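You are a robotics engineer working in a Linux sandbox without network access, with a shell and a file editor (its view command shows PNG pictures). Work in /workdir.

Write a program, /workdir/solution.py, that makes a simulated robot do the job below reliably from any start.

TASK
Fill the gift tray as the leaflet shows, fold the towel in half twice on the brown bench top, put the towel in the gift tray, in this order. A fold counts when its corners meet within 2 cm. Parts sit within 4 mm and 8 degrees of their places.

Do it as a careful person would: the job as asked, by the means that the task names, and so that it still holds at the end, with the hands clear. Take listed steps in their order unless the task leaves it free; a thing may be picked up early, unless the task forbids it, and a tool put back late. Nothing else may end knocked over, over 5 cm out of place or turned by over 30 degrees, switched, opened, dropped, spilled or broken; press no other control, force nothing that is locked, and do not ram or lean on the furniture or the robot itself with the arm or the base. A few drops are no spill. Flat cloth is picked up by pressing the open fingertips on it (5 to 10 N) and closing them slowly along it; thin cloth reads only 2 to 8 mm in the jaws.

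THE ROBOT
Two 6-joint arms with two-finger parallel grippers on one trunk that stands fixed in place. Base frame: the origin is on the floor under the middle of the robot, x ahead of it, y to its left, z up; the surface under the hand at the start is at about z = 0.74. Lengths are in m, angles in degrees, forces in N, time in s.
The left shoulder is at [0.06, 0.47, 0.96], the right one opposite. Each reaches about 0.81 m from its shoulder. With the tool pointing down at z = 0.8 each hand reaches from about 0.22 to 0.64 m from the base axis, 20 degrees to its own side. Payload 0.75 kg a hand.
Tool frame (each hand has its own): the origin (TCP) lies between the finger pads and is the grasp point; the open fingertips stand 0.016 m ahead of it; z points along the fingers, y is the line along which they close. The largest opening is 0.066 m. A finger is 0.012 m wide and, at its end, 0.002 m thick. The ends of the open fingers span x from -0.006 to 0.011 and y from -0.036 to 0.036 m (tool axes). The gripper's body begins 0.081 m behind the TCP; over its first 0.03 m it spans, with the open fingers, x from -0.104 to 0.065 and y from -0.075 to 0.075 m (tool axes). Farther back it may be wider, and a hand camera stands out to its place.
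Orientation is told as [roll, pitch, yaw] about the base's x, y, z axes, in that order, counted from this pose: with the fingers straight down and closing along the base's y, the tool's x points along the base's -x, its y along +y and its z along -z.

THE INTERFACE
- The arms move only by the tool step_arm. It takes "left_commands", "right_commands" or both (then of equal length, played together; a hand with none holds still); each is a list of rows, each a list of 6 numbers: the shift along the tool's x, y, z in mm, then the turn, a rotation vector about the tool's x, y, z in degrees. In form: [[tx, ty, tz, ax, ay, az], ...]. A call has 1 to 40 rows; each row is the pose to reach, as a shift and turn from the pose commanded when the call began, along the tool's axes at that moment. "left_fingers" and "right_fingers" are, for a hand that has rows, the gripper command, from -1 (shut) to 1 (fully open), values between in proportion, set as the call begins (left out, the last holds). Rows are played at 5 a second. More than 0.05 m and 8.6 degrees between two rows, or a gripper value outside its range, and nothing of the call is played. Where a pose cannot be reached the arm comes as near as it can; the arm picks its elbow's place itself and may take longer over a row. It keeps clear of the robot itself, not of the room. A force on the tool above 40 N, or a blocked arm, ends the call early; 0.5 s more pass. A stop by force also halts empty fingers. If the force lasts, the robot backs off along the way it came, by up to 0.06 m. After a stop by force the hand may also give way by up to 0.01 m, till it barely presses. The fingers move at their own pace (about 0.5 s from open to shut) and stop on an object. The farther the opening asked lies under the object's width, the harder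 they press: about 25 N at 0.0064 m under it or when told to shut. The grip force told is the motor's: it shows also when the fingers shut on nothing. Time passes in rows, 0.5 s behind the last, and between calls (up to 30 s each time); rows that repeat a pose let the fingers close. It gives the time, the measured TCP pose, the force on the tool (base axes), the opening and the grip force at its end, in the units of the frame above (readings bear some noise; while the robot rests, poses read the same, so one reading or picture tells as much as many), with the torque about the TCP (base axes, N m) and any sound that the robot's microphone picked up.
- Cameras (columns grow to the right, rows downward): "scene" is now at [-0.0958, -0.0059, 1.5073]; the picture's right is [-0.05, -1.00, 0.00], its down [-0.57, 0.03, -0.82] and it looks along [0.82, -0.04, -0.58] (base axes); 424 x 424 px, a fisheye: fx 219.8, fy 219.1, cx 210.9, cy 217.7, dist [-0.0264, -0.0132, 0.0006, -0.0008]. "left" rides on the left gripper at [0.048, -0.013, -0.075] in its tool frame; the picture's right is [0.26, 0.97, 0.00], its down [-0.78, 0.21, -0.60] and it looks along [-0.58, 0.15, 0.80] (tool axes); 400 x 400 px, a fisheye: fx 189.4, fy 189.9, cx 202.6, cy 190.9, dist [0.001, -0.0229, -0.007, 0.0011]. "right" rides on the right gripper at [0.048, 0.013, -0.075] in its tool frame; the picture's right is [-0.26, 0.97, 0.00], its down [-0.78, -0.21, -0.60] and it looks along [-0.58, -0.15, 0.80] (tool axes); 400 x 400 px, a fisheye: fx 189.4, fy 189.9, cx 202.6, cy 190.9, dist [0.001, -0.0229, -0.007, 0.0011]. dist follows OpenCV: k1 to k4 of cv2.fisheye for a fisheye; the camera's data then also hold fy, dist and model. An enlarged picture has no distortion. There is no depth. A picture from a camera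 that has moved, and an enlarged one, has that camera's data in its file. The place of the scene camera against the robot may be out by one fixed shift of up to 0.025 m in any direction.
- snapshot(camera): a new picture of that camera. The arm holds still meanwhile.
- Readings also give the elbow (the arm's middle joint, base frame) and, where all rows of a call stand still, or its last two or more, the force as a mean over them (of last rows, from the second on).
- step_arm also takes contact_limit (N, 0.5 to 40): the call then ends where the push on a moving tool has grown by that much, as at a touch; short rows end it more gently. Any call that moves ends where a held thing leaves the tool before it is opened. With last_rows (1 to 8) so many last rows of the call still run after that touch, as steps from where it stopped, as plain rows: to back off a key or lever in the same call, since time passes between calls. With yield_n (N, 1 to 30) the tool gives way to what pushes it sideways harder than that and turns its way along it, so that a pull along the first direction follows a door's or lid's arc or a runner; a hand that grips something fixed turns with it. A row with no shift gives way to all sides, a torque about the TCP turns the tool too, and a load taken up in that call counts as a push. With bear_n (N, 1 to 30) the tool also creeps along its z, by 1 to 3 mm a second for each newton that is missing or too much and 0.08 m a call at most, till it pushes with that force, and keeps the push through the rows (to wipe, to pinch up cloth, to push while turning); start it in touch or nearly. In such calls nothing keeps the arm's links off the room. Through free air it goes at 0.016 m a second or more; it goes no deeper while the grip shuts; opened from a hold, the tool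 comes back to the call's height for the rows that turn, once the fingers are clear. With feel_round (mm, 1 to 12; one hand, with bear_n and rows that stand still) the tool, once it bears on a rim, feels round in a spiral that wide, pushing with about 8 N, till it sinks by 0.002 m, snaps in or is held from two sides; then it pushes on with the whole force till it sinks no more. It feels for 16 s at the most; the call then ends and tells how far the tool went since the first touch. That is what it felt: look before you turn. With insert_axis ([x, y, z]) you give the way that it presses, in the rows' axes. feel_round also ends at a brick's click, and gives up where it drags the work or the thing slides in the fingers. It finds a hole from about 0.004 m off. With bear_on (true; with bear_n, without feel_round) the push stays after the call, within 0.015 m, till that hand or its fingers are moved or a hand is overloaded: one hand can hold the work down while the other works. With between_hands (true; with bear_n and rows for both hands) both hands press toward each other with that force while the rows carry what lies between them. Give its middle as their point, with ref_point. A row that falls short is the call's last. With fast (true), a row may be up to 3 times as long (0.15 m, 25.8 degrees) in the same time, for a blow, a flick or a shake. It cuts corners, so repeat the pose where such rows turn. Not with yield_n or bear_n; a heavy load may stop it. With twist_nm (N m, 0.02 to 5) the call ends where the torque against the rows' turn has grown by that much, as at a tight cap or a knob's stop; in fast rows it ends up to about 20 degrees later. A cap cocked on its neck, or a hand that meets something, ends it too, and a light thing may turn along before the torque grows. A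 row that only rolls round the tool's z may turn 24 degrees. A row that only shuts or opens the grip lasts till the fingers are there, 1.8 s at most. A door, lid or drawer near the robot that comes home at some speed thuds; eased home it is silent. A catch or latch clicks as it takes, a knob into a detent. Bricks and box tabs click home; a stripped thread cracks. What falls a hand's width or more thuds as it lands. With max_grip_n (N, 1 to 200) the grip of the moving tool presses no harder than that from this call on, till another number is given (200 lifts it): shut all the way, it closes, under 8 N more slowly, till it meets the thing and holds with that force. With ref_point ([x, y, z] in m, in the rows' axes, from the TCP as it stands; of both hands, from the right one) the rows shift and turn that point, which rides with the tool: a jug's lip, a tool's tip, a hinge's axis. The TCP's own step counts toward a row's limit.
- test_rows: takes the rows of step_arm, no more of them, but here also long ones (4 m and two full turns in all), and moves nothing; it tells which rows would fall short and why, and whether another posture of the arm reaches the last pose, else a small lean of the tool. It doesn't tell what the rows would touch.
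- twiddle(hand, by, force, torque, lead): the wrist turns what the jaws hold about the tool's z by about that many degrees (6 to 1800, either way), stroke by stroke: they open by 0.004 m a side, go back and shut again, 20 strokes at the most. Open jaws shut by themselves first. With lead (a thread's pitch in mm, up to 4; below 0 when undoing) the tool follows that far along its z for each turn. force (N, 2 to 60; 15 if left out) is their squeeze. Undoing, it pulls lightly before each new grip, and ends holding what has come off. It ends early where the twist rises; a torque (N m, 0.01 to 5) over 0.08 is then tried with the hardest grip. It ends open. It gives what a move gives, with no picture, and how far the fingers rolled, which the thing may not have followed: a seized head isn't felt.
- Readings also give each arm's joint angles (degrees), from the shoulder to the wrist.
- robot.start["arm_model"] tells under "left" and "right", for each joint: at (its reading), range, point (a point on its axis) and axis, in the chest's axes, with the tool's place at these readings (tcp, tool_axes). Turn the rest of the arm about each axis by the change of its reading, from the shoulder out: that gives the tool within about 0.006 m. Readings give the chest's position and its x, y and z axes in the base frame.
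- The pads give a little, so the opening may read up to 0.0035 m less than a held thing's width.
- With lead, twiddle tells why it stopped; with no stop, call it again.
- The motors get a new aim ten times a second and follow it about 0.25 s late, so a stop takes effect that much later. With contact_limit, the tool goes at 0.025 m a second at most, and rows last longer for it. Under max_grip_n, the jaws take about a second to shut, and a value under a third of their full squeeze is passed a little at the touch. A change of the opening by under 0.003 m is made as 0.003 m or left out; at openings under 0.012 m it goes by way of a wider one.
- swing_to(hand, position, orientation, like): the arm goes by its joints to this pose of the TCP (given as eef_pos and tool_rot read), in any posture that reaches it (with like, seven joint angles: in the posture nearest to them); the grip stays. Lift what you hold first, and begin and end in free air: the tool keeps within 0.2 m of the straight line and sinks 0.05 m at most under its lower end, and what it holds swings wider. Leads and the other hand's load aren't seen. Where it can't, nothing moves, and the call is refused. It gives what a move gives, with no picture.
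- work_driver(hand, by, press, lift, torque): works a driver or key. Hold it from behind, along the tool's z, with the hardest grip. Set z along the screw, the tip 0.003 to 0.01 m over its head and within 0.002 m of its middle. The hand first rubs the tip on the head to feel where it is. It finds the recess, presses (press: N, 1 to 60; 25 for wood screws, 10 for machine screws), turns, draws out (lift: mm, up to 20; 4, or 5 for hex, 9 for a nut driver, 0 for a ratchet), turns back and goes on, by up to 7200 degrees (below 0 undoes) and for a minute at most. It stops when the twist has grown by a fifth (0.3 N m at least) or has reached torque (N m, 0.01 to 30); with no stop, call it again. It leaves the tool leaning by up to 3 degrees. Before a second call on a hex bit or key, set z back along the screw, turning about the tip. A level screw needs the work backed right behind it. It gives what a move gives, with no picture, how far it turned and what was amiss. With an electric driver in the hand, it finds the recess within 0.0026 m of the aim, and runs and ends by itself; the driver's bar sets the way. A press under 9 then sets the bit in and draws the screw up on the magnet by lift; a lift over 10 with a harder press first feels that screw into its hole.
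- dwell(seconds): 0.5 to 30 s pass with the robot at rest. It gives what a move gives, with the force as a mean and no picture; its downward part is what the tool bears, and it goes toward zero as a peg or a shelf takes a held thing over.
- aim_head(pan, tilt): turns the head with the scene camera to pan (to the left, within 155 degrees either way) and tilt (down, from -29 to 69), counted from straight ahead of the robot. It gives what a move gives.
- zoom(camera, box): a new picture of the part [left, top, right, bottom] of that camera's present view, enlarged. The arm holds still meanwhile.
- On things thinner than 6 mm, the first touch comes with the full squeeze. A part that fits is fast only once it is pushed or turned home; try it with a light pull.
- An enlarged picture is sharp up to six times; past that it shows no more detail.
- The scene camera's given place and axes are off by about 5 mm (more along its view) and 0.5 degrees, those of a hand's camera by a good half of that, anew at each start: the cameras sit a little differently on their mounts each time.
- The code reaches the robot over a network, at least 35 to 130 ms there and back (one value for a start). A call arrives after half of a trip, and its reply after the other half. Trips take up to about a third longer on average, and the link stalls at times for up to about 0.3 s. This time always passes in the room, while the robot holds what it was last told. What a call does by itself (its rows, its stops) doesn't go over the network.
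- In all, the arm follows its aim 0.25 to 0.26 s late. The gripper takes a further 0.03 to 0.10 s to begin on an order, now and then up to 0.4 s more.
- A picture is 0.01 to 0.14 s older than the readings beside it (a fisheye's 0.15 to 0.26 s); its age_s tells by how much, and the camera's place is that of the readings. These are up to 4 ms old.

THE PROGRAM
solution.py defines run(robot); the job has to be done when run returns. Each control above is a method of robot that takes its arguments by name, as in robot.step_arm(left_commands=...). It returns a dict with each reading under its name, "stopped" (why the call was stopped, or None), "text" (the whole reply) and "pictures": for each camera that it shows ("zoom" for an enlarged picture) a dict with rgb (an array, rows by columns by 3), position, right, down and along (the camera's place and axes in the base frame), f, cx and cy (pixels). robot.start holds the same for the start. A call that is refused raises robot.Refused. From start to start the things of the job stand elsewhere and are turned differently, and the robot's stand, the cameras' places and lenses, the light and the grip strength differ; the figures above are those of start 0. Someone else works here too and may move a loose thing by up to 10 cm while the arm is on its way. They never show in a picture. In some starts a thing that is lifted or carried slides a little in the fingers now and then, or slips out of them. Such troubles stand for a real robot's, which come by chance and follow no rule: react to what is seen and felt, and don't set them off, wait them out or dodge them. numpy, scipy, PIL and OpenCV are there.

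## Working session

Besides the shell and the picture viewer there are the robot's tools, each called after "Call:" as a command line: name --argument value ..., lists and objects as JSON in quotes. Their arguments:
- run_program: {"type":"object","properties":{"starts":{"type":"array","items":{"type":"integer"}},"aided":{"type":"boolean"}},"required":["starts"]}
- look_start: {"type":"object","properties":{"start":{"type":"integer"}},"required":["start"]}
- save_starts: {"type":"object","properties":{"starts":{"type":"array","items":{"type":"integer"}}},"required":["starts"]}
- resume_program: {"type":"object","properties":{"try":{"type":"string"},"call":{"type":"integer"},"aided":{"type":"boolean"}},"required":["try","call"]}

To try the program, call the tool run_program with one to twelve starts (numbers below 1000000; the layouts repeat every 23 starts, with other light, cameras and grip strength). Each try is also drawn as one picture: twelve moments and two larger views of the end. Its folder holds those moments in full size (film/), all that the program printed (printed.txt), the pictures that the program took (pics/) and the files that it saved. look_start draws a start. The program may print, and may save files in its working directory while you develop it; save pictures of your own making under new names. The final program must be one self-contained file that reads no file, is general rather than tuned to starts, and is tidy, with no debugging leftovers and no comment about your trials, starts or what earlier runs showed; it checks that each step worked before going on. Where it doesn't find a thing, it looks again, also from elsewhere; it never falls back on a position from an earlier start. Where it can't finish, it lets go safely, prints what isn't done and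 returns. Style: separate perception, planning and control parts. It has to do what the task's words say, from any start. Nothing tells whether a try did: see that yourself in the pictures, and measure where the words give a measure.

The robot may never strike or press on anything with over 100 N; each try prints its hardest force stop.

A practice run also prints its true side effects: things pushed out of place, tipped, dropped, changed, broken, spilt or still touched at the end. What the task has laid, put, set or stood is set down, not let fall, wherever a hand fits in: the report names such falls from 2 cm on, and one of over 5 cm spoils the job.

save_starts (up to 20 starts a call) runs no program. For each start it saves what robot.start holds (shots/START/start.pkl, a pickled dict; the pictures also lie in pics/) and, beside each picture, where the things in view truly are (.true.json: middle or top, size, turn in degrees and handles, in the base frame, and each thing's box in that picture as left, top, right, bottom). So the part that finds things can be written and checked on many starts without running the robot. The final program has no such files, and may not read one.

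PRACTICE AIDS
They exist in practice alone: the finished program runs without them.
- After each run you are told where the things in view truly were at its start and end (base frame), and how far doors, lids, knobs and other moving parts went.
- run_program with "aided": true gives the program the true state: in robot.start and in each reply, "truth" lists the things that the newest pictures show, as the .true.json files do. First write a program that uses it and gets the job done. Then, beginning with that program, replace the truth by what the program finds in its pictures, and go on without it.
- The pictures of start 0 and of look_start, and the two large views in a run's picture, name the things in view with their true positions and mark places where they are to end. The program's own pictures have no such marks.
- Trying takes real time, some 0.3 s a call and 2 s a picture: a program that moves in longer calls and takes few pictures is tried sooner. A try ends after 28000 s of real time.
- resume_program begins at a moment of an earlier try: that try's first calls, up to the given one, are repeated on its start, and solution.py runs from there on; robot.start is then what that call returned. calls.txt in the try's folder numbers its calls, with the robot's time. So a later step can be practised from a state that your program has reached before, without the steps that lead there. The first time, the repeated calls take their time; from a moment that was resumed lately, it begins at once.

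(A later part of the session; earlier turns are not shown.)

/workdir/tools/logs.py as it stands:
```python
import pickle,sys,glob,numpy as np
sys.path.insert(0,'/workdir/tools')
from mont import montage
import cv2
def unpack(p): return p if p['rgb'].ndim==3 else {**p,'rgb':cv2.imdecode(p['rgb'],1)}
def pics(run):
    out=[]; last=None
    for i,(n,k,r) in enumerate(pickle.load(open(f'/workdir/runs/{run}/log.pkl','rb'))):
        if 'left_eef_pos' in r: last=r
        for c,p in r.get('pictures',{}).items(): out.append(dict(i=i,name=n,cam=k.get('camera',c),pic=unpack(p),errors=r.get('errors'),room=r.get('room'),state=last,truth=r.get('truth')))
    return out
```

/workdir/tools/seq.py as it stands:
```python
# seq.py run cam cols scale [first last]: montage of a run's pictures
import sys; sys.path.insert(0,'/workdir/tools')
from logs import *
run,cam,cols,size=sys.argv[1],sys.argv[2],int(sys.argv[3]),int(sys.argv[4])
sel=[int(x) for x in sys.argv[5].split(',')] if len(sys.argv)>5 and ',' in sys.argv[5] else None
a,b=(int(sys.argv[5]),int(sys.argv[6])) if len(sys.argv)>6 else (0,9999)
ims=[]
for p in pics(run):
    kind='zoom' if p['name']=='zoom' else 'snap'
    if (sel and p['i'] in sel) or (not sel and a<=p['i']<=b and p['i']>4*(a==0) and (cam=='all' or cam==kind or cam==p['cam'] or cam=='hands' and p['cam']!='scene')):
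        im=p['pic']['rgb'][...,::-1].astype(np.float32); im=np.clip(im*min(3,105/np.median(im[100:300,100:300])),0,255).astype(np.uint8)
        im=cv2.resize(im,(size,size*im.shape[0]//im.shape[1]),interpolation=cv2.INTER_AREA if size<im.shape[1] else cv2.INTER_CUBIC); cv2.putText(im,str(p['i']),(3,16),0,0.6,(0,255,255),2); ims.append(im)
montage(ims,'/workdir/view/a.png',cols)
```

```bash
cd /workdir && cat exp/tlib.py exp/t2.py src/60_control.py
```

```text
def corners():
    return np.array(DEV["truth"]["towel"]["own_corners"])


def look(place, tag="", box=((0.24, -0.15, 0.74), (0.66, 0.55, 0.8))):
    place.eyes.close_up("scene", box_corners(*box))
    t = DEV["truth"]["towel"]
    note("LOOK", tag, (corners() * 1000).round().astype(int).tolist(), {k: v for k, v in t.items() if k not in ("name", "box", "centre") and "corner" not in k})


def tip_pose(point, axes):
    """tool pose whose fingertips' lowest edge is at point"""
    tips = np.array([[0.010, 0, 0.016], [-0.004, 0, 0.018]]) @ axes.T
    low = tips[np.argmin(tips[:, 2])]
    mid = tips.mean(0)
    return frame(point - [mid[0], mid[1], low[2]], axes)


def pinch(place, hand, point, axes, opening=0.036, force=7):
    arms = place.arms
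    pose = tip_pose(np.array([point[0], point[1], BENCH_Z]), axes)
    note("reach", np.degrees(place.room.reach(hand, pose)))
    place.travel(hand, shifted(pose, 0.06 * UP), opening)
    place.eyes.glance(hand)
    arms.sink(hand, pose, (0.04, 0.022, 0.014))
    down = (axes.T @ -UP).tolist()
    arms.grip({hand: opening}, 5, bear_n=force, insert_axis=down)
    note("pressed", 1000 * difference(arms.tool(hand), pose), arms.readings[hand + "_force"])
    for share in (0.66, 0.33, 0.0):
        arms.grip({hand: opening * share}, 3, bear_n=force, insert_axis=down)
    note("pinched", arms.opening(hand), 1000 * difference(arms.tool(hand), pose), arms.readings[hand + "_force"])
    arms.line(hand, shifted(pose, 0.03 * UP), 0.01)
    note("lifted", arms.opening(hand))
    place.eyes.glance(hand)


def both(place, goals, step=0.02):
    """goals: hand -> list of (point, axes); straight legs played together"""
    arms = place.arms
    now = {h: arms.tool(h) for h in goals}
    paths = {h: [] for h in goals}
    for legs in zip(*goals.values()):
        ends = {h: tip_pose(np.array(p, float), a) for h, (p, a) in zip(goals, legs)}
        n = max(len(pose_line(now[h], ends[h], step)) for h in goals)
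        for h in goals:
            paths[h] += [nudged(now[h], s * difference(ends[h], now[h])) for s in eased(n)]
        now = ends
    note("margins", [round(np.degrees(min(place.room.reach(h, p) for p in paths[h]))) for h in goals])
    arms.trace(paths)
    note("at", [(arms.opening(h), arms.readings[h + "_force"], (1000 * (arms.tool(h) - now[h])[:3, 3]).round().tolist()) for h in goals])


rad = np.radians


def pinch(place, hand, point, axes, opening=0.03):
    arms = place.arms
    pose = tip_pose(np.array([point[0], point[1], BENCH_Z]), axes)
    place.travel(hand, shifted(pose, 0.06 * UP), opening)
    arms.sink(hand, pose, (0.04, 0.022, 0.013))
    arms.feel_down(hand, pose, (0.006, 0.001, -0.003, -0.007, -0.011))
    for share in (0.6, 0.3, 0.0):
        arms.grip({hand: opening * share}, 2)
    note("pinched", np.degrees(place.room.reach(hand, pose)), arms.opening(hand), 1000 * difference(arms.tool(hand), pose), arms.readings[hand + "_force"])
    arms.line(hand, shifted(pose, 0.03 * UP), 0.01)
    note("lifted", arms.opening(hand))
    place.eyes.glance(hand)


def let_go(place, hands, opening=0.04):
    arms = place.arms
    arms.grip({h: 0.015 for h in hands}, 2)
    arms.grip({h: opening for h in hands}, 2)
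    arms.trace({h: pose_line(arms.tool(h), shifted(arms.tool(h), 0.09 * UP), 0.015) for h in hands})


def P(x, y, h):
    return np.array([x, y, BENCH_Z + h])


def experiment(place):
    arms = place.arms
    for hand in HANDS:
        arms.swing(hand, PARKED[hand])
    look(place, "start")
    c = corners()
    AR, AL = tool_axes(rad(45), rad(25)), tool_axes(rad(-45), rad(0))
    d4 = unit(unit(c[2] - c[3]) + unit(c[0] - c[3]))
    pinch(place, "right", c[3] + 0.022 * d4, tool_axes(rad(62), rad(47)))
    d1 = unit((np.array(DEV["truth"]["towel"]["centre"]) - c[0]) * [1, 1, 0])
    pinch(place, "left", c[0] + 0.018 * d1, tool_axes(bearing(d1), 0))
    yl, yr, xn = 0.42, -0.02, 0.335
    both(place, {"left": [(P(0.35, 0.42, 0.16), AL), (P(0.45, yl, 0.30), AL), (P(0.57, yl, 0.28), AL)],
                 "right": [(P(0.35, 0.08, 0.16), AR), (P(0.45, yr, 0.30), AR), (P(0.57, yr, 0.28), AR)]})
    look(place, "up", ((0.24, -0.15, 0.74), (0.66, 0.55, 1.05)))
    both(place, {"left": [(P(0.56, yl, 0.22), AL), (P(xn + 0.04, yl, 0.03), AL), (P(xn, yl, 0.008), AL)],
                 "right": [(P(0.56, yr, 0.22), AR), (P(xn + 0.04, yr, 0.03), AR), (P(xn, yr, 0.008), AR)]})
    look(place, "laid")
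    let_go(place, HANDS)
    look(place, "let go")
    c = corners()
    u, v = unit(c[0] - c[3]), unit(c[2] - c[3] + c[1] - c[0])
    pinch(place, "right", c[3] + 0.016 * (u + v), AR)
    pinch(place, "left", c[0] + 0.016 * (v - u), AL)
    look(place, "pinched")
    yl, yr = 0.425, -0.025
    both(place, {"left": [(P(0.36, yl, 0.15), AL), (P(0.36, yl, 0.29), AL), (P(0.31, yl, 0.26), AL)],
                 "right": [(P(0.36, yr, 0.15), AR), (P(0.36, yr, 0.29), AR), (P(0.31, yr, 0.26), AR)]})
    look(place, "up", ((0.24, -0.15, 0.74), (0.66, 0.55, 1.05)))
    both(place, {"left": [(P(0.32, yl, 0.22), AL), (P(0.47, yl, 0.10), AL)],
                 "right": [(P(0.32, yr, 0.22), AR), (P(0.47, yr, 0.10), AR)]})
    look(place, "half laid")
    c = corners()
    u = unit((c[1] - c[2]) * [1, 1, 0]); v = np.cross(u, UP)
    gl, gr = c[1] + 0.016 * v - 0.025 * u, c[2] + 0.016 * v + 0.025 * u
    gl[2] = gr[2] = BENCH_Z
    both(place, {"left": [(gl + 0.07 * v + 0.08 * UP, AL), (gl + 0.02 * v + 0.035 * UP, AL), (gl + 0.012 * UP, AL)],
                 "right": [(gr + 0.07 * v + 0.08 * UP, AR), (gr + 0.02 * v + 0.035 * UP, AR), (gr + 0.012 * UP, AR)]})
    look(place, "folded")
    let_go(place, HANDS)
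    place.park("right")
    look(place, "let go")
    c = corners()
    u = unit((c[1] - c[2]) * [1, 1, 0]); v = np.cross(u, UP)
    a, b = (c[0] + c[1]) / 2 + 0.058 * v - 0.012 * u, (c[2] + c[3]) / 2 + 0.058 * v + 0.012 * u
    A0, A1 = tool_axes(bearing(-u), rad(45)), tool_axes(bearing(-u), rad(10))
    pinch(place, "left", a, A0)
    a[2] = b[2] = BENCH_Z
    legs = [(a + (b - a) * s + h * UP, tool_axes(bearing(-u), rad(t))) for s, h, t in ((0.15, 0.1, 35), (0.5, 0.2, 15), (0.85, 0.09, 10), (1.0, 0.025, 10))]
    both(place, {"left": legs[:2]})
    look(place, "over")
    both(place, {"left": legs[2:]})
    look(place, "second")
    let_go(place, ["left"])
    place.eyes.glance("left")
    place.park("left")
    look(place, "done", ((0.24, -0.15, 0.74), (0.55, 0.3, 0.8)))


# ======================================================================================
# Control: soft arms with friction
# ======================================================================================

class Setback(Exception):
    """A step did not work out."""


class Defeat(Exception):
    """The job cannot be finished."""


def read_pose(readings, hand):
    turn = Rotation.from_euler("xyz", readings[f"{hand}_tool_rot"], degrees=True)
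    return frame(readings[f"{hand}_eef_pos"], turn.as_matrix() @ TOOL_DOWN)


class Arms:
    """Moves the arms. Their commands run ahead by what gravity and friction will take back."""

    SLACK = np.radians([0.12, 0.72, 0.33, 0.14, 0.18, 0.12])
    MOST_BIAS = np.radians([0.4, 0.8, 0.7, 0.7, 0.7, 0.7])
    CALL_ROWS, LONGEST_STEP, WIDEST_TURN = 40, 0.047, np.radians(8.2)

    def __init__(self, robot, calibration):
        self.robot, self.calibration = robot, calibration
        self.readings = robot.start
        self.lead, self.bias = ({hand: np.zeros(6) for hand in HANDS} for _ in range(2))
        self.command = {hand: self.joints(hand) - self.sag(hand, self.joints(hand)) for hand in HANDS}
        self.drag = 0.0

    def joints(self, hand):
        return CHAINS[hand].backward(read_pose(self.readings, hand))

    def tool(self, hand):
        return self.calibration.tool(hand, self.joints(hand))

    def opening(self, hand):
        return self.readings[f"{hand}_width"]

    def push(self, hand):
        """The upward force on the tool; the joints' friction shows in it too."""
        return self.readings[f"{hand}_force"][2]

    @staticmethod
    def sag(hand, joints):
        """How far the arm's own weight bends each joint."""
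        chain = CHAINS[hand]
        elbow, wrist, tool = chain.links(joints)
        levers = (np.diff([chain.shoulder, elbow, wrist, apply(tool, [0.0, 0.0, -0.1])], axis=0)
                  @ heading(chain.sign * joints[0]))
        return np.radians([0.0, levers @ [2.4, 1.55, 0.8], levers @ [0.0, 1.75, 1.0], 0.0,
                           0.8 * levers[2], 0.0])

    def _learn(self, hand):
        """Splits how far the command leads an arm at rest into friction and a lasting bias."""
        joints = self.joints(hand)
        ahead = self.command[hand] + self.sag(hand, joints) - joints
        self.lead[hand] = np.clip(ahead - self.bias[hand], -self.SLACK, self.SLACK)
        self.bias[hand] = np.clip(ahead - self.lead[hand], -self.MOST_BIAS, self.MOST_BIAS)

    def _aims(self, hand, path):
        aims, before = [], self.joints(hand)
        for joints in path:
            self.lead[hand] = np.clip(self.lead[hand] + 8 * (joints - before), -self.SLACK, self.SLACK)
            self.bias[hand] *= np.exp(-np.abs(joints - before).max() / 0.4)
            aims.append(joints - self.sag(hand, joints) + self.lead[hand] + self.bias[hand])
            before = joints
        return aims

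    def swing(self, hand, pose):
        """Swings an arm to a pose in free air. From then on its command is known exactly."""
        joints = self.calibration.joints(hand, pose)
        aim = joints - self.sag(hand, joints)
        tool = CHAINS[hand].forward(aim)
        turn = Rotation.from_matrix(tool[:3, :3] @ TOOL_DOWN).as_euler("xyz", degrees=True)
        try:
            self.readings = self.robot.swing_to(hand=hand, position=tool[:3, 3].tolist(),
                                                orientation=turn.tolist())
        except self.robot.Refused:
            return
        self.command[hand] = self.joints(hand) if self.readings["stopped"] else aim
        self._learn(hand)

    def _in_short_steps(self, aims):
        """The aims of each hand, with more put between where a step is too long."""
        ways = {hand: np.array([self.command[hand], *aims[hand]]) for hand in aims}
        steps = np.array([[difference(b, a) for a, b in itertools.pairwise(
            map(CHAINS[hand].forward, way))] for hand, way in ways.items()])
        counts = np.ceil(np.maximum(np.linalg.norm(steps[..., :3], axis=2) / self.LONGEST_STEP,
                                    np.linalg.norm(steps[..., 3:], axis=2) / self.WIDEST_TURN)
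                         .max(0) + 1e-9).astype(int)
        return {hand: [a + (b - a) * share / count
                       for (a, b), count in zip(itertools.pairwise(way), counts)
                       for share in range(1, count + 1)] for hand, way in ways.items()}

    def _play(self, aims, openings, **options):
        aims = self._in_short_steps(aims)
        for hand, opening in openings.items():
            options[f"{hand}_fingers"] = float(np.clip(2 * opening / FULL_OPENING - 1, -1, 1))
        for at in range(0, len(next(iter(aims.values()))), self.CALL_ROWS):
            for hand, way in aims.items():
                origin = inverse(CHAINS[hand].forward(self.command[hand]))
                rows = [origin @ CHAINS[hand].forward(aim) for aim in way[at:at + self.CALL_ROWS]]
                options[f"{hand}_commands"] = [
                    np.r_[1000 * row[:3, 3], np.degrees(rotation_vector(row[:3, :3]))].tolist()
                    for row in rows]
            try:
                self.readings = self.robot.step_arm(**options)
            except self.robot.Refused as refusal:
                raise Setback(f"a move was refused: {refusal}") from None
            trouble = self.readings["stopped"]
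            for hand, way in aims.items():
                self.command[hand] = (self.joints(hand) if trouble or "bear_n" in options
                                      else way[:at + self.CALL_ROWS][-1])
            if trouble:
                raise Setback(f"the arm {trouble}")

    def follow(self, paths, openings=None, touching=False):
        """Takes each hand along its rows of joint angles, at the same time."""
        length = 1 + max(map(len, paths.values()))
        self._play({hand: self._aims(hand, [*path, *path[-1:] * (length - len(path))])
                    for hand, path in paths.items()}, openings or {})
        if not touching:
            for hand in paths:
                self._learn(hand)

    def trace(self, paths, openings=None, touching=False):
        """Takes each hand along its rows of tool poses, at the same time."""
        self.follow({hand: [self.calibration.joints(hand, pose) for pose in path]
                     for hand, path in paths.items()}, openings, touching)

    def line(self, hand, pose, step=ROW_STEP, touching=False):
        self.trace({hand: pose_line(self.tool(hand), pose, step)}, touching=touching)

    def miss(self, hand, pose):
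        """How far the tool is from a pose, a turn counting by its effect 5 cm away."""
        return float(np.linalg.norm(difference(pose, self.tool(hand)) * np.repeat([1.0, 0.05], 3)))

    def sink(self, hand, pose, heights, tolerance=0.0):
        """Lowers the tool toward a pose by slow steps, till it is within `tolerance` of above it.

        Steps that keep going down turn few joints back, so friction spoils them least.
        """
        self.drag = 0.0
        for height in heights:
            goal = shifted(pose, height * UP)
            self.line(hand, goal, max(0.002, 0.2 * self.miss(hand, goal)))
            self.drag = max(self.drag, self.push(hand))
            note("  sink", height, 1000 * difference(self.tool(hand), goal))
            if np.linalg.norm((goal - self.tool(hand))[:2, 3]) < tolerance:
                break

    def feel_down(self, hand, pose, heights):
        """Goes on from `sink` by short steps till something bears the tool; returns its height."""
        for height in heights:
            self.line(hand, shifted(pose, height * UP), 0.003, touching=True)
            reached = (self.tool(hand) - pose)[2, 3]
            note("  feel", height, 1000 * difference(self.tool(hand), pose), self.push(hand), self.drag)
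            if self.push(hand) > self.drag + 4.5 or reached > height + 0.006:
                break
        return reached

    def grip(self, openings, rows=3, **options):
        """Sets the openings of the hands while the arms stand still."""
        self._play({hand: [self.command[hand]] * rows for hand in openings}, openings, **options)
```

```bash
cd /workdir && python3 tools/seq.py 013_start2 all 4 380; cat src/00_head.py src/10_geometry.py src/20_models.py
```

```text
"""Fills the gift tray, folds the towel in half twice on the bench and lays it in the tray."""

import copy
import dataclasses
import functools
import itertools
from dataclasses import dataclass

import cv2
import numpy as np
from scipy.optimize import least_squares
from scipy.spatial.transform import Rotation


# ======================================================================================
# Geometry
# ======================================================================================

BENCH_Z = 0.74
UP = np.array([0.0, 0.0, 1.0])
TOOL_DOWN = np.diag([-1.0, 1.0, -1.0])


def unit(vectors):
    vectors = np.asarray(vectors, float)
    return vectors / np.maximum(np.linalg.norm(vectors, axis=-1, keepdims=True), 1e-12)


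def ramp(value, low, high):
    """0 at `low`, 1 at `high`, linear between; `high` may be the smaller."""
    return np.clip((value - low) / (high - low), 0.0, 1.0)


def wrap(angle, period=2 * np.pi):
    return (angle + period / 2) % period - period / 2


def bearing(vector):
    return float(np.arctan2(vector[1], vector[0]))


def heading(angle):
    return np.array([np.cos(angle), np.sin(angle), 0.0])


def rotation(vector):
    return cv2.Rodrigues(np.asarray(vector, float))[0]


def rotation_vector(matrix):
    return Rotation.from_matrix(matrix).as_rotvec()


def about_x(angle):
    c, s = np.cos(angle), np.sin(angle)
    return np.array([[1.0, 0.0, 0.0], [0.0, c, -s], [0.0, s, c]])


def about_y(angle):
    c, s = np.cos(angle), np.sin(angle)
    return np.array([[c, 0.0, s], [0.0, 1.0, 0.0], [-s, 0.0, c]])


def about_z(angle):
    c, s = np.cos(angle), np.sin(angle)
    return np.array([[c, -s, 0.0], [s, c, 0.0], [0.0, 0.0, 1.0]])


def frame(position=(0.0, 0.0, 0.0), axes=None):
    pose = np.eye(4)
    pose[:3, 3] = position
    if axes is not None:
        pose[:3, :3] = axes
    return pose


def inverse(pose):
    return frame(-pose[:3, :3].T @ pose[:3, 3], pose[:3, :3].T)


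def apply(pose, points):
    return np.asarray(points) @ pose[:3, :3].T + pose[:3, 3]


def shifted(pose, shift):
    return frame(pose[:3, 3] + shift, pose[:3, :3])


def nudged(pose, change):
    """The pose shifted by change[:3] and turned about its origin by change[3:]."""
    return frame(pose[:3, 3] + change[:3], rotation(change[3:]) @ pose[:3, :3])


def difference(goal, pose):
    """The change that nudges `pose` into `goal`."""
    return np.r_[goal[:3, 3] - pose[:3, 3], rotation_vector(goal[:3, :3] @ pose[:3, :3].T)]


def yaw_of(pose):
    return bearing(pose[:3, 0])


def levelled(pose):
    """The pose set upright on the bench."""
    return frame([pose[0, 3], pose[1, 3], BENCH_Z], about_z(yaw_of(pose)))


def tool_axes(yaw, tilt=0.0, spin=0.0):
    """Fingers down, spun about themselves, then leaning by `tilt` toward the bearing `yaw`."""
    return about_z(yaw) @ about_y(-tilt) @ about_z(spin) @ TOOL_DOWN


def box_corners(low, high):
    return np.array(list(itertools.product(*zip(low, high))), float)


def between(start, end, count):
    """`count` points spread evenly between two points, without the ends."""
    start, end = np.asarray(start, float), np.asarray(end, float)
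    return start + ((np.arange(count) + 0.5) / count)[:, None] * (end - start)


def circle(count):
    angles = np.linspace(0.0, 2 * np.pi, count, endpoint=False)
    return np.c_[np.cos(angles), np.sin(angles), np.zeros(count)]


def slab_distance(excess):
    """Signed distance from a solid, given how far a point exceeds each of its bounds."""
    return np.linalg.norm(np.maximum(excess, 0.0), axis=-1) + np.minimum(excess.max(-1), 0.0)


def cross2(a, b):
    return a[..., 0] * b[..., 1] - a[..., 1] * b[..., 0]


def inside_convex(polygon, points):
    turns = cross2(np.roll(polygon, -1, axis=0) - polygon, points[:, None] - polygon)
    return np.all(turns >= 0, axis=1) | np.all(turns <= 0, axis=1)


# ======================================================================================
# Models: the robot and the things of the job
# ======================================================================================

HANDS = ("left", "right")
SIDE = {"left": 1.0, "right": -1.0}
FULL_OPENING = 0.066


class Chain:
    """Kinematics of one arm: waist, shoulder, elbow and a spherical wrist (radians)."""

    UPPER, FORE, HAND = 0.3059, 0.3, 0.1997
    UPPER_RISE = np.arctan2(0.3, 0.06)
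    MOUNT = np.array([[0.0, 0.0, 1.0], [0.0, 1.0, 0.0], [-1.0, 0.0, 0.0]])
    LIMITS = np.radians([[-170, 170], [-100, 67], [22, 160], [-120, 120], [10, 122], [-168, 168]])

    def __init__(self, hand):
        self.sign = -SIDE[hand]
        self.shoulder = np.array([0.06, 0.47 * SIDE[hand], 0.96])

    def links(self, q):
        """Elbow, wrist and tool pose at these joint angles."""
        waist = about_z(self.sign * q[0])
        elbow = self.shoulder + self.UPPER * (waist @ about_y(q[1] - self.UPPER_RISE))[:, 0]
        axes = waist @ about_y(q[1] + q[2] - np.pi / 2)
        wrist = elbow + self.FORE * axes[:, 0]
        axes = axes @ about_x(self.sign * q[3]) @ about_y(q[4]) @ about_x(self.sign * q[5])
        return elbow, wrist, frame(wrist + self.HAND * axes[:, 0], axes @ self.MOUNT)

    def forward(self, q):
        return self.links(q)[2]

    def backward(self, pose):
        """Joint angles for a tool pose; the arm stretches toward one that is too far."""
        wrist = pose[:3, 3] - self.HAND * pose[:3, 2] - self.shoulder
        span = min(np.linalg.norm(wrist), self.UPPER + self.FORE - 1e-6)
        azimuth, rise = bearing(wrist), np.arctan2(wrist[2], np.hypot(wrist[0], wrist[1]))
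        excess = self.UPPER ** 2 - self.FORE ** 2
        upper = rise + np.arccos(min(1.0, (span ** 2 + excess) / (2 * self.UPPER * span)))
        fore = rise - np.arccos(min(1.0, (span ** 2 - excess) / (2 * self.FORE * span)))
        turn = (about_z(azimuth) @ about_y(-fore)).T @ pose[:3, :3] @ self.MOUNT.T
        return np.array([self.sign * azimuth, self.UPPER_RISE - upper,
                         np.pi / 2 - self.UPPER_RISE + upper - fore,
                         self.sign * np.arctan2(turn[1, 0], -turn[2, 0]),
                         np.arccos(np.clip(turn[0, 0], -1.0, 1.0)),
                         self.sign * np.arctan2(turn[0, 1], turn[0, 2])])

    def margin(self, q):
        """How far the joints stay from their limits; below 0 the posture is out of reach."""
        return float(min((q - self.LIMITS[:, 0]).min(), (self.LIMITS[:, 1] - q).min()))

    def limited(self, q):
        return np.clip(q, self.LIMITS[:, 0] + 0.05, self.LIMITS[:, 1] - 0.05)


CHAINS = {hand: Chain(hand) for hand in HANDS}

# One finger as (tool x, distance outward from the jaw's face, tool z) in mm: blade and root.
FINGER = [np.array(piece) / 1000 for piece in (
    [(10, 0, 16), (-4, 0, 18), (10, 3, 16), (-4, 3, 18), (-27, 5, -55), (-27, 12, -55),
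     (20, 4, -42), (22, 27, -42), (0, 28, -55)],
    [(26, 5, -44), (28, 31, -42), (26, 5, -60), (28, 33, -60), (-27, 5, -55), (-27, 30, -55),
     (-14, 3, -74), (-14, 34, -74), (14, 3, -74), (14, 34, -74)])]


# The gripper's rail, its bracket and its camera.
BODY = [box_corners([-0.040, -0.077, -0.125], [0.040, 0.077, -0.078]),
        box_corners([-0.106, -0.030, -0.160], [-0.040, 0.030, -0.081]),
        box_corners([0.035, -0.030, -0.110], [0.065, 0.030, -0.070])]
WRIST_RADIUS = 0.045


def finger_pieces(opening):
    """Convex pieces of both fingers in the tool frame."""
    return [(piece + [0.0, opening / 2, 0.0]) * [1.0, side, 1.0]
            for side in (-1.0, 1.0) for piece in FINGER]


def scattered(piece, spacing):
    """Points about `spacing` apart that fill a convex piece, its corners among them."""
    points = np.vstack([piece, *(between(a, b, 1 + int(np.linalg.norm(a - b) / spacing))
                                 for a, b in itertools.combinations(piece, 2))])
    return points[np.unique(np.round(points / spacing), axis=0, return_index=True)[1]]


@functools.cache
def gripper_points(opening):
    """Points on the gripper in the tool frame."""
    return np.vstack([*(scattered(piece, 0.007) for piece in finger_pieces(opening)),
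                      *(scattered(piece, 0.013) for piece in BODY)])


def arm_pieces(hand, joints, opening):
    """Convex pieces that together cover an arm, in the base frame."""
    chain = CHAINS[hand]
    elbow, wrist, tool = chain.links(joints)
    knob = WRIST_RADIUS * np.vstack([np.eye(3), -np.eye(3)])
    spine = [chain.shoulder - 0.2 * UP, chain.shoulder, elbow, wrist, apply(tool, [0.0, 0.0, -0.13])]
    return [apply(tool, piece) for piece in finger_pieces(opening) + BODY] + [
        np.vstack([a + knob, b + knob]) for a, b in itertools.pairwise(spine)]


@dataclass
class Edges:
    """Points on a model's edges, each with its direction and the side that it bounds."""
    points: np.ndarray
    along: np.ndarray
    inward: np.ndarray
    kind: np.ndarray

    def subset(self, keep):
        return Edges(self.points[keep], self.along[keep], self.inward[keep], self.kind[keep])


class Part:
    """A part of the gift set. Its frame lies in the middle of its foot, z along its height."""

    OUTLINE, CREASE = range(2)

    def __init__(self, name, colour, pocket, grips, *, profile=None, size=None):
        self.name, self.colour, self.pocket, self.grips = name, colour, pocket, grips
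        self.round = profile is not None
        if self.round:
            self.profile = [np.array(piece) / 1000 for piece in profile]
            self.pieces = [np.vstack([radius * circle(40) + z * UP for z, radius in piece])
                           for piece in self.profile]
        else:
            self.pieces = [box_corners([-size[0] / 2, -size[1] / 2, 0.0],
                                       [size[0] / 2, size[1] / 2, size[2]])]
        self.cloud = np.vstack(self.pieces)
        self.half = self.cloud[:, :2].max(0)
        self.height = self.cloud[:, 2].max()
        self.radius = np.linalg.norm(self.cloud[:, :2], axis=1).max()
        self.middle = UP * self.height / 2
        self.bounds = box_corners(self.cloud.min(0), self.cloud.max(0))

    def edges(self, eye, spacing=0.002):
        """The outline as seen from `eye` (in the part's frame)."""
        view = unit(self.middle - eye)
        across = unit(np.cross(view, UP if abs(view[2]) < 0.9 else [1.0, 0.0, 0.0]))
        plane = np.array([across, np.cross(view, across)])

        def flat(points):
            depth = np.maximum((points - eye) @ view, 1e-3)
            return ((points - eye) @ plane.T / depth[:, None]).astype(np.float32)

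        hulls = [piece[cv2.convexHull(flat(piece), returnPoints=False)[:, 0]]
                 for piece in self.pieces]
        found = []
        for hull in hulls:
            sides = np.roll(hull, -1, axis=0) - hull
            ends = np.cumsum(np.linalg.norm(sides, axis=1))
            marks = np.arange(spacing / 2, ends[-1], spacing)
            index = np.searchsorted(ends, marks)
            along = unit(sides[index])
            points = hull[index] + sides[index] - along * (ends[index] - marks)[:, None]
            inward = unit(np.cross(along, points - eye))
            inward *= np.sign(np.sum(inward * (hull.mean(0) - points), axis=1))[:, None]
            keep = np.ones(len(points), bool)
            for other in hulls:
                if other is not hull:
                    keep &= ~inside_convex(flat(other), flat(points - 0.001 * inward))
            found.append((points[keep], along[keep], inward[keep],
                          np.full(keep.sum(), self.OUTLINE)))
        return Edges(*map(np.concatenate, zip(*found)))

    def patches(self, eye):
        """Points that should show a colour (weight above 0) or not (below 0)."""
        edges = self.edges(eye, 0.005)
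        depth = 0.4 * self.half.min()
        points = np.vstack([edges.points + edges.inward * step * depth for step in (0.7, 1.8, -1)])
        return [(self.colour, points, np.repeat([0.6, 0.6, -0.8], len(edges.points)))]

    def contrast(self, view, lines, kind, trust=0.0):
        """How much each step along the search lines (outside to inside) looks like the edge.

        With `trust`, edges count a little even where the colour is not the part's.
        """
        light = sample(view.light, lines)
        change = np.gradient(light, axis=1) / (0.15 + light.mean(1, keepdims=True))
        own = sample(view.colour(self.colour), lines)
        inner, outer = (running_mean(own, offset) for offset in (5, -5))
        outer *= kind[:, None] == self.OUTLINE
        return np.linalg.norm(change, axis=2) * np.maximum(inner, trust) * (1.0 - 0.8 * outer)

    def distance(self, points):
        """Distance of points (in the part's frame) from its surface, below 0 inside."""
        if self.round:
            radial = np.hypot(points[..., 0], points[..., 1])
            return np.min([slab_distance(np.stack(
                [radial - np.interp(points[..., 2], *piece.T), piece[0, 0] - points[..., 2],
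                 points[..., 2] - piece[-1, 0]], -1)) for piece in self.profile], axis=0)
        return slab_distance(np.abs(points - self.middle) - [*self.half, self.height / 2])


# In the leaflet's order, each with its pocket's place along the tray's row and the heights at
# which it can be gripped. Profiles are (z, radius) in mm.
PARTS = (
    Part("shampoo bar box", "green", -0.0654, (0.056, 0.065), size=(0.054, 0.025, 0.070)),
    Part("hair mask jar", "white", -0.1217, (0.049,),
         profile=[[(0, 23.5), (2, 25), (48, 25), (50, 23.5)]]),
    Part("hair tie box", "purple", 0.0290, (0.064, 0.075), size=(0.042, 0.020, 0.080)),
    Part("hair oil bottle", "orange", -0.0177, (0.055, 0.086),
         profile=[[(0, 14.5), (2, 16), (62, 16), (71, 9)], [(71, 10.5), (90, 10.5), (91, 9.5)]]),
    Part("hair mist bottle", "black", 0.0748, (0.072, 0.092),
         profile=[[(0, 11), (2, 12), (70, 12), (97, 11.5), (98, 10.5)]]),
    Part("conditioner bottle", "pink", 0.1267, (0.077, 0.111),
         profile=[[(0, 18.5), (2, 20), (86, 20), (96, 11)], [(96, 13), (117, 13), (118, 12)]]),
)


class NearPart:
    """A part seen from close by: it mirrors what is round it, and a box shows its creases."""

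    def __init__(self, part):
        self.part, self.patches = part, part.patches
        self.contrast = functools.partial(part.contrast, trust=0.4)

    def edges(self, eye):
        part = self.part
        found = [dataclasses.astuple(part.edges(eye))]
        for axis, end in itertools.product((0, 1, 2), (-1, 1)) if not part.round else ():
            size, offset = np.r_[part.half, part.height / 2], eye - part.middle
            first, second = np.roll(np.eye(3), -axis, axis=0)[1:]
            for side in (-1, 1):
                if min(end * offset @ first - size @ first, side * offset @ second - size @ second) > 0.008:
                    middle = part.middle + (end * first + side * second) * size
                    way = np.eye(3)[axis]
                    points = between(middle - way * size, middle + way * size, int(size[axis] / 0.0015))
                    found.append((points, *(np.broadcast_to(v, points.shape) for v in (way, -end * first)),
                                  np.full(len(points), part.CREASE)))
        return Edges(*map(np.concatenate, zip(*found)))


class UpperPart:
    """What stands out of the tray of a part in its pocket."""

    def __init__(self, part):
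        self.part, self.contrast = part, functools.partial(part.contrast, trust=0.4)

    def edges(self, eye):
        edges = self.part.edges(eye)
        return edges.subset(edges.points[:, 2] > 0.038)


class Leaflet(Part):
    """The leaflet's front sheet, which leans back on the far side of the bench."""

    LEAN = np.radians(20.0)

    def __init__(self):
        super().__init__("leaflet", "paper", None, (), size=(0.002, 0.42, 0.295))

    def edges(self, eye, spacing=0.01):
        return super().edges(eye, spacing)

    def patches(self, eye):
        edges = self.edges(eye, 0.025)
        points = np.vstack([edges.points + edges.inward * step for step in (0.01, 0.04, -0.02)])
        return [(self.colour, points, np.repeat([1.0, 0.6, -0.6], len(edges.points)))]

    def distance(self, points):
        return super().distance(np.concatenate([np.minimum(points[..., :1], 0.0),
                                                points[..., 1:]], -1))


LEAFLET = Leaflet()


class Tray:
    """The gift tray. Its frame lies in the middle of its foot; the row of pockets is at -x."""

    HALF = np.array([0.125, 0.160])
    INNER = HALF - 0.004
    HEIGHT, FLOOR = 0.040, 0.004
    ROW_X, ROW_FRONT, ROW_TOP, POCKET_TOP = -0.088, -0.055, 0.0262, 0.0282
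    PLAY = 0.0026
    BAY = np.array([(ROW_FRONT + INNER[0]) / 2, 0.0, FLOOR])
    TOP, FOOT, SHELL, RIM = range(4)

    def __init__(self):
        self.pieces = [box_corners([*-self.HALF, 0.0], [*self.HALF, self.HEIGHT])]
        self.middle, self.bounds = UP * self.HEIGHT / 2, self.pieces[0]
        self._lines = []
        for part in PARTS:
            self._add_pocket(part)
        self._add_row()
        self._add_walls()
        *fields, self._faces = map(np.concatenate, zip(*self._lines))
        self._edges = Edges(*fields)

    def seat(self, part):
        """The pose of a part in its pocket."""
        return frame([self.ROW_X, part.pocket, self.FLOOR])

    def _add(self, points, along, inward, kind, face=UP):
        self._lines.append((points, *(np.broadcast_to(v, points.shape) for v in (along, inward)),
                            np.full(len(points), kind), np.broadcast_to(face, points.shape)))

    def _add_line(self, start, end, spacing, inward, kind, face=UP):
        way = np.subtract(end, start)
        self._add(between(start, end, int(np.linalg.norm(way) / spacing)), unit(way),
                  inward, kind, face)

    def _add_pocket(self, part):
        centre = np.array([self.ROW_X, part.pocket, self.POCKET_TOP])
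        if part.round:
            out = circle(40)
            self._add(centre + (part.radius + self.PLAY) * out, np.cross(UP, out), out, self.TOP)
            return
        for axis, sign in itertools.product((0, 1), (-1, 1)):
            out, way = sign * np.eye(3)[axis], np.eye(3)[1 - axis] * part.half[1 - axis]
            middle = centre + out * (part.half[axis] + self.PLAY)
            self._add_line(middle - way, middle + way, 0.003, out, self.TOP)

    def _add_row(self):
        x, y, _ = np.eye(3)
        back, end = -self.INNER[0], self.INNER[1]
        for low, high, raised in ((-152, -92, False), (-84, -47, True), (-39, 2, False),
                                  (10, 48, True), (56, 152, False)):
            z = self.POCKET_TOP if raised else self.ROW_TOP
            for at, inward, face in ((self.ROW_FRONT, -x, UP), (back, x, x)):
                self._add_line((at, low / 1000, z), (at, high / 1000, z), 0.004,
                               inward, self.TOP, face)
        for sign in (-1, 1):
            self._add_line((back + 0.003, sign * end, self.ROW_TOP),
                           (self.ROW_FRONT - 0.003, sign * end, self.ROW_TOP), 0.005,
                           -sign * y, self.TOP, -sign * y)

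    def _add_walls(self):
        for axis, sign in itertools.product((0, 1), (-1, 1)):
            out, way = sign * np.eye(3)[axis], np.eye(3)[1 - axis] * (self.INNER[1 - axis] - 0.002)
            outer, inner, top = out * self.HALF[axis], out * self.INNER[axis], UP * self.HEIGHT
            for middle, inward, kind, face in ((outer + top, -out, self.SHELL, -out),
                                               (outer, UP, self.FOOT, out),
                                               (inner + top, out, self.RIM, -out)):
                self._add_line(middle - way, middle + way, 0.006, inward, kind, face)

    def _over_walls(self, points, eye):
        """Which points the walls leave in sight of `eye`."""
        sight = eye - points
        rise = (self.HEIGHT - points[:, 2]) / np.maximum(sight[:, 2], 1e-6)
        crossing = np.abs(points + sight * rise[:, None])[:, :2]
        within = np.all(np.abs(points[:, :2]) < self.HALF - 0.001, axis=1)
        return ~within | np.all(crossing < self.INNER + 0.0005, axis=1) | (rise < 1e-6)

    def edges(self, eye):
        facing = np.sum(unit(eye - self._edges.points) * self._faces, axis=1) > 0.08
        return self._edges.subset(facing & self._over_walls(self._edges.points, eye))

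    def patches(self, eye):
        def grid(xs, ys, z):
            points = np.array(list(itertools.product(xs, ys, [z])))
            return points[self._over_walls(points, eye)]

        span = np.linspace(-0.148, 0.148, 16)
        row = grid([-0.114, -0.088, -0.062], span, self.ROW_TOP)
        bay = grid(np.linspace(-0.025, 0.11, 5), span[::2], self.HEIGHT / 2)
        shell = self.edges(eye)
        shell = shell.subset(np.isin(shell.kind, (self.SHELL, self.FOOT)))
        shell = shell.subset(slice(None, None, 3))
        inside, outside = (shell.points + step * shell.inward for step in (0.005, -0.012))
        return [("yellow", np.vstack([row, bay]), np.repeat([2.0, -1.0], [len(row), len(bay)])),
                ("red", np.vstack([bay, inside, outside]),
                 np.repeat([1.0, 1.0, -1.5], [len(bay), len(inside), len(outside)]))]

    def contrast(self, view, lines, kind):
        r, g, b = np.moveaxis(sample(view.light, lines), 2, 0)
        kind = kind[:, None]
        signal = np.select([kind == self.TOP, kind == self.SHELL], [g, 0.4 * r - 1.6 * g], 0.5 * r)
        signal = signal / (0.3 + np.mean(0.3 * r + g, axis=1, keepdims=True))
        signal = np.where(kind == self.FOOT, 2 * r / (r + 3 * g + 0.02), signal)
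        own = np.where(kind == self.TOP, sample(view.colour("cream"), lines),
                       sample(view.colour("red"), lines))
        return 2 * np.gradient(signal, axis=1) * ramp(running_mean(own, 3), 0.1, 0.5)

    def distance(self, points):
        """Distance of points (in the tray's frame) from its walls, floor and row of pockets."""
        flat = np.abs(points[..., :2])
        outside = slab_distance(np.concatenate([flat - self.HALF,
                                                points[..., 2:] - self.HEIGHT], -1))
        walls = np.maximum(outside, (self.INNER - flat).min(-1))
        row = slab_distance(np.stack([points[..., 0] - self.ROW_FRONT,
                                      points[..., 2] - self.POCKET_TOP], -1))
        return np.minimum(walls, np.maximum(outside, np.minimum(row, points[..., 2] - self.FLOOR)))


TRAY = Tray()
```

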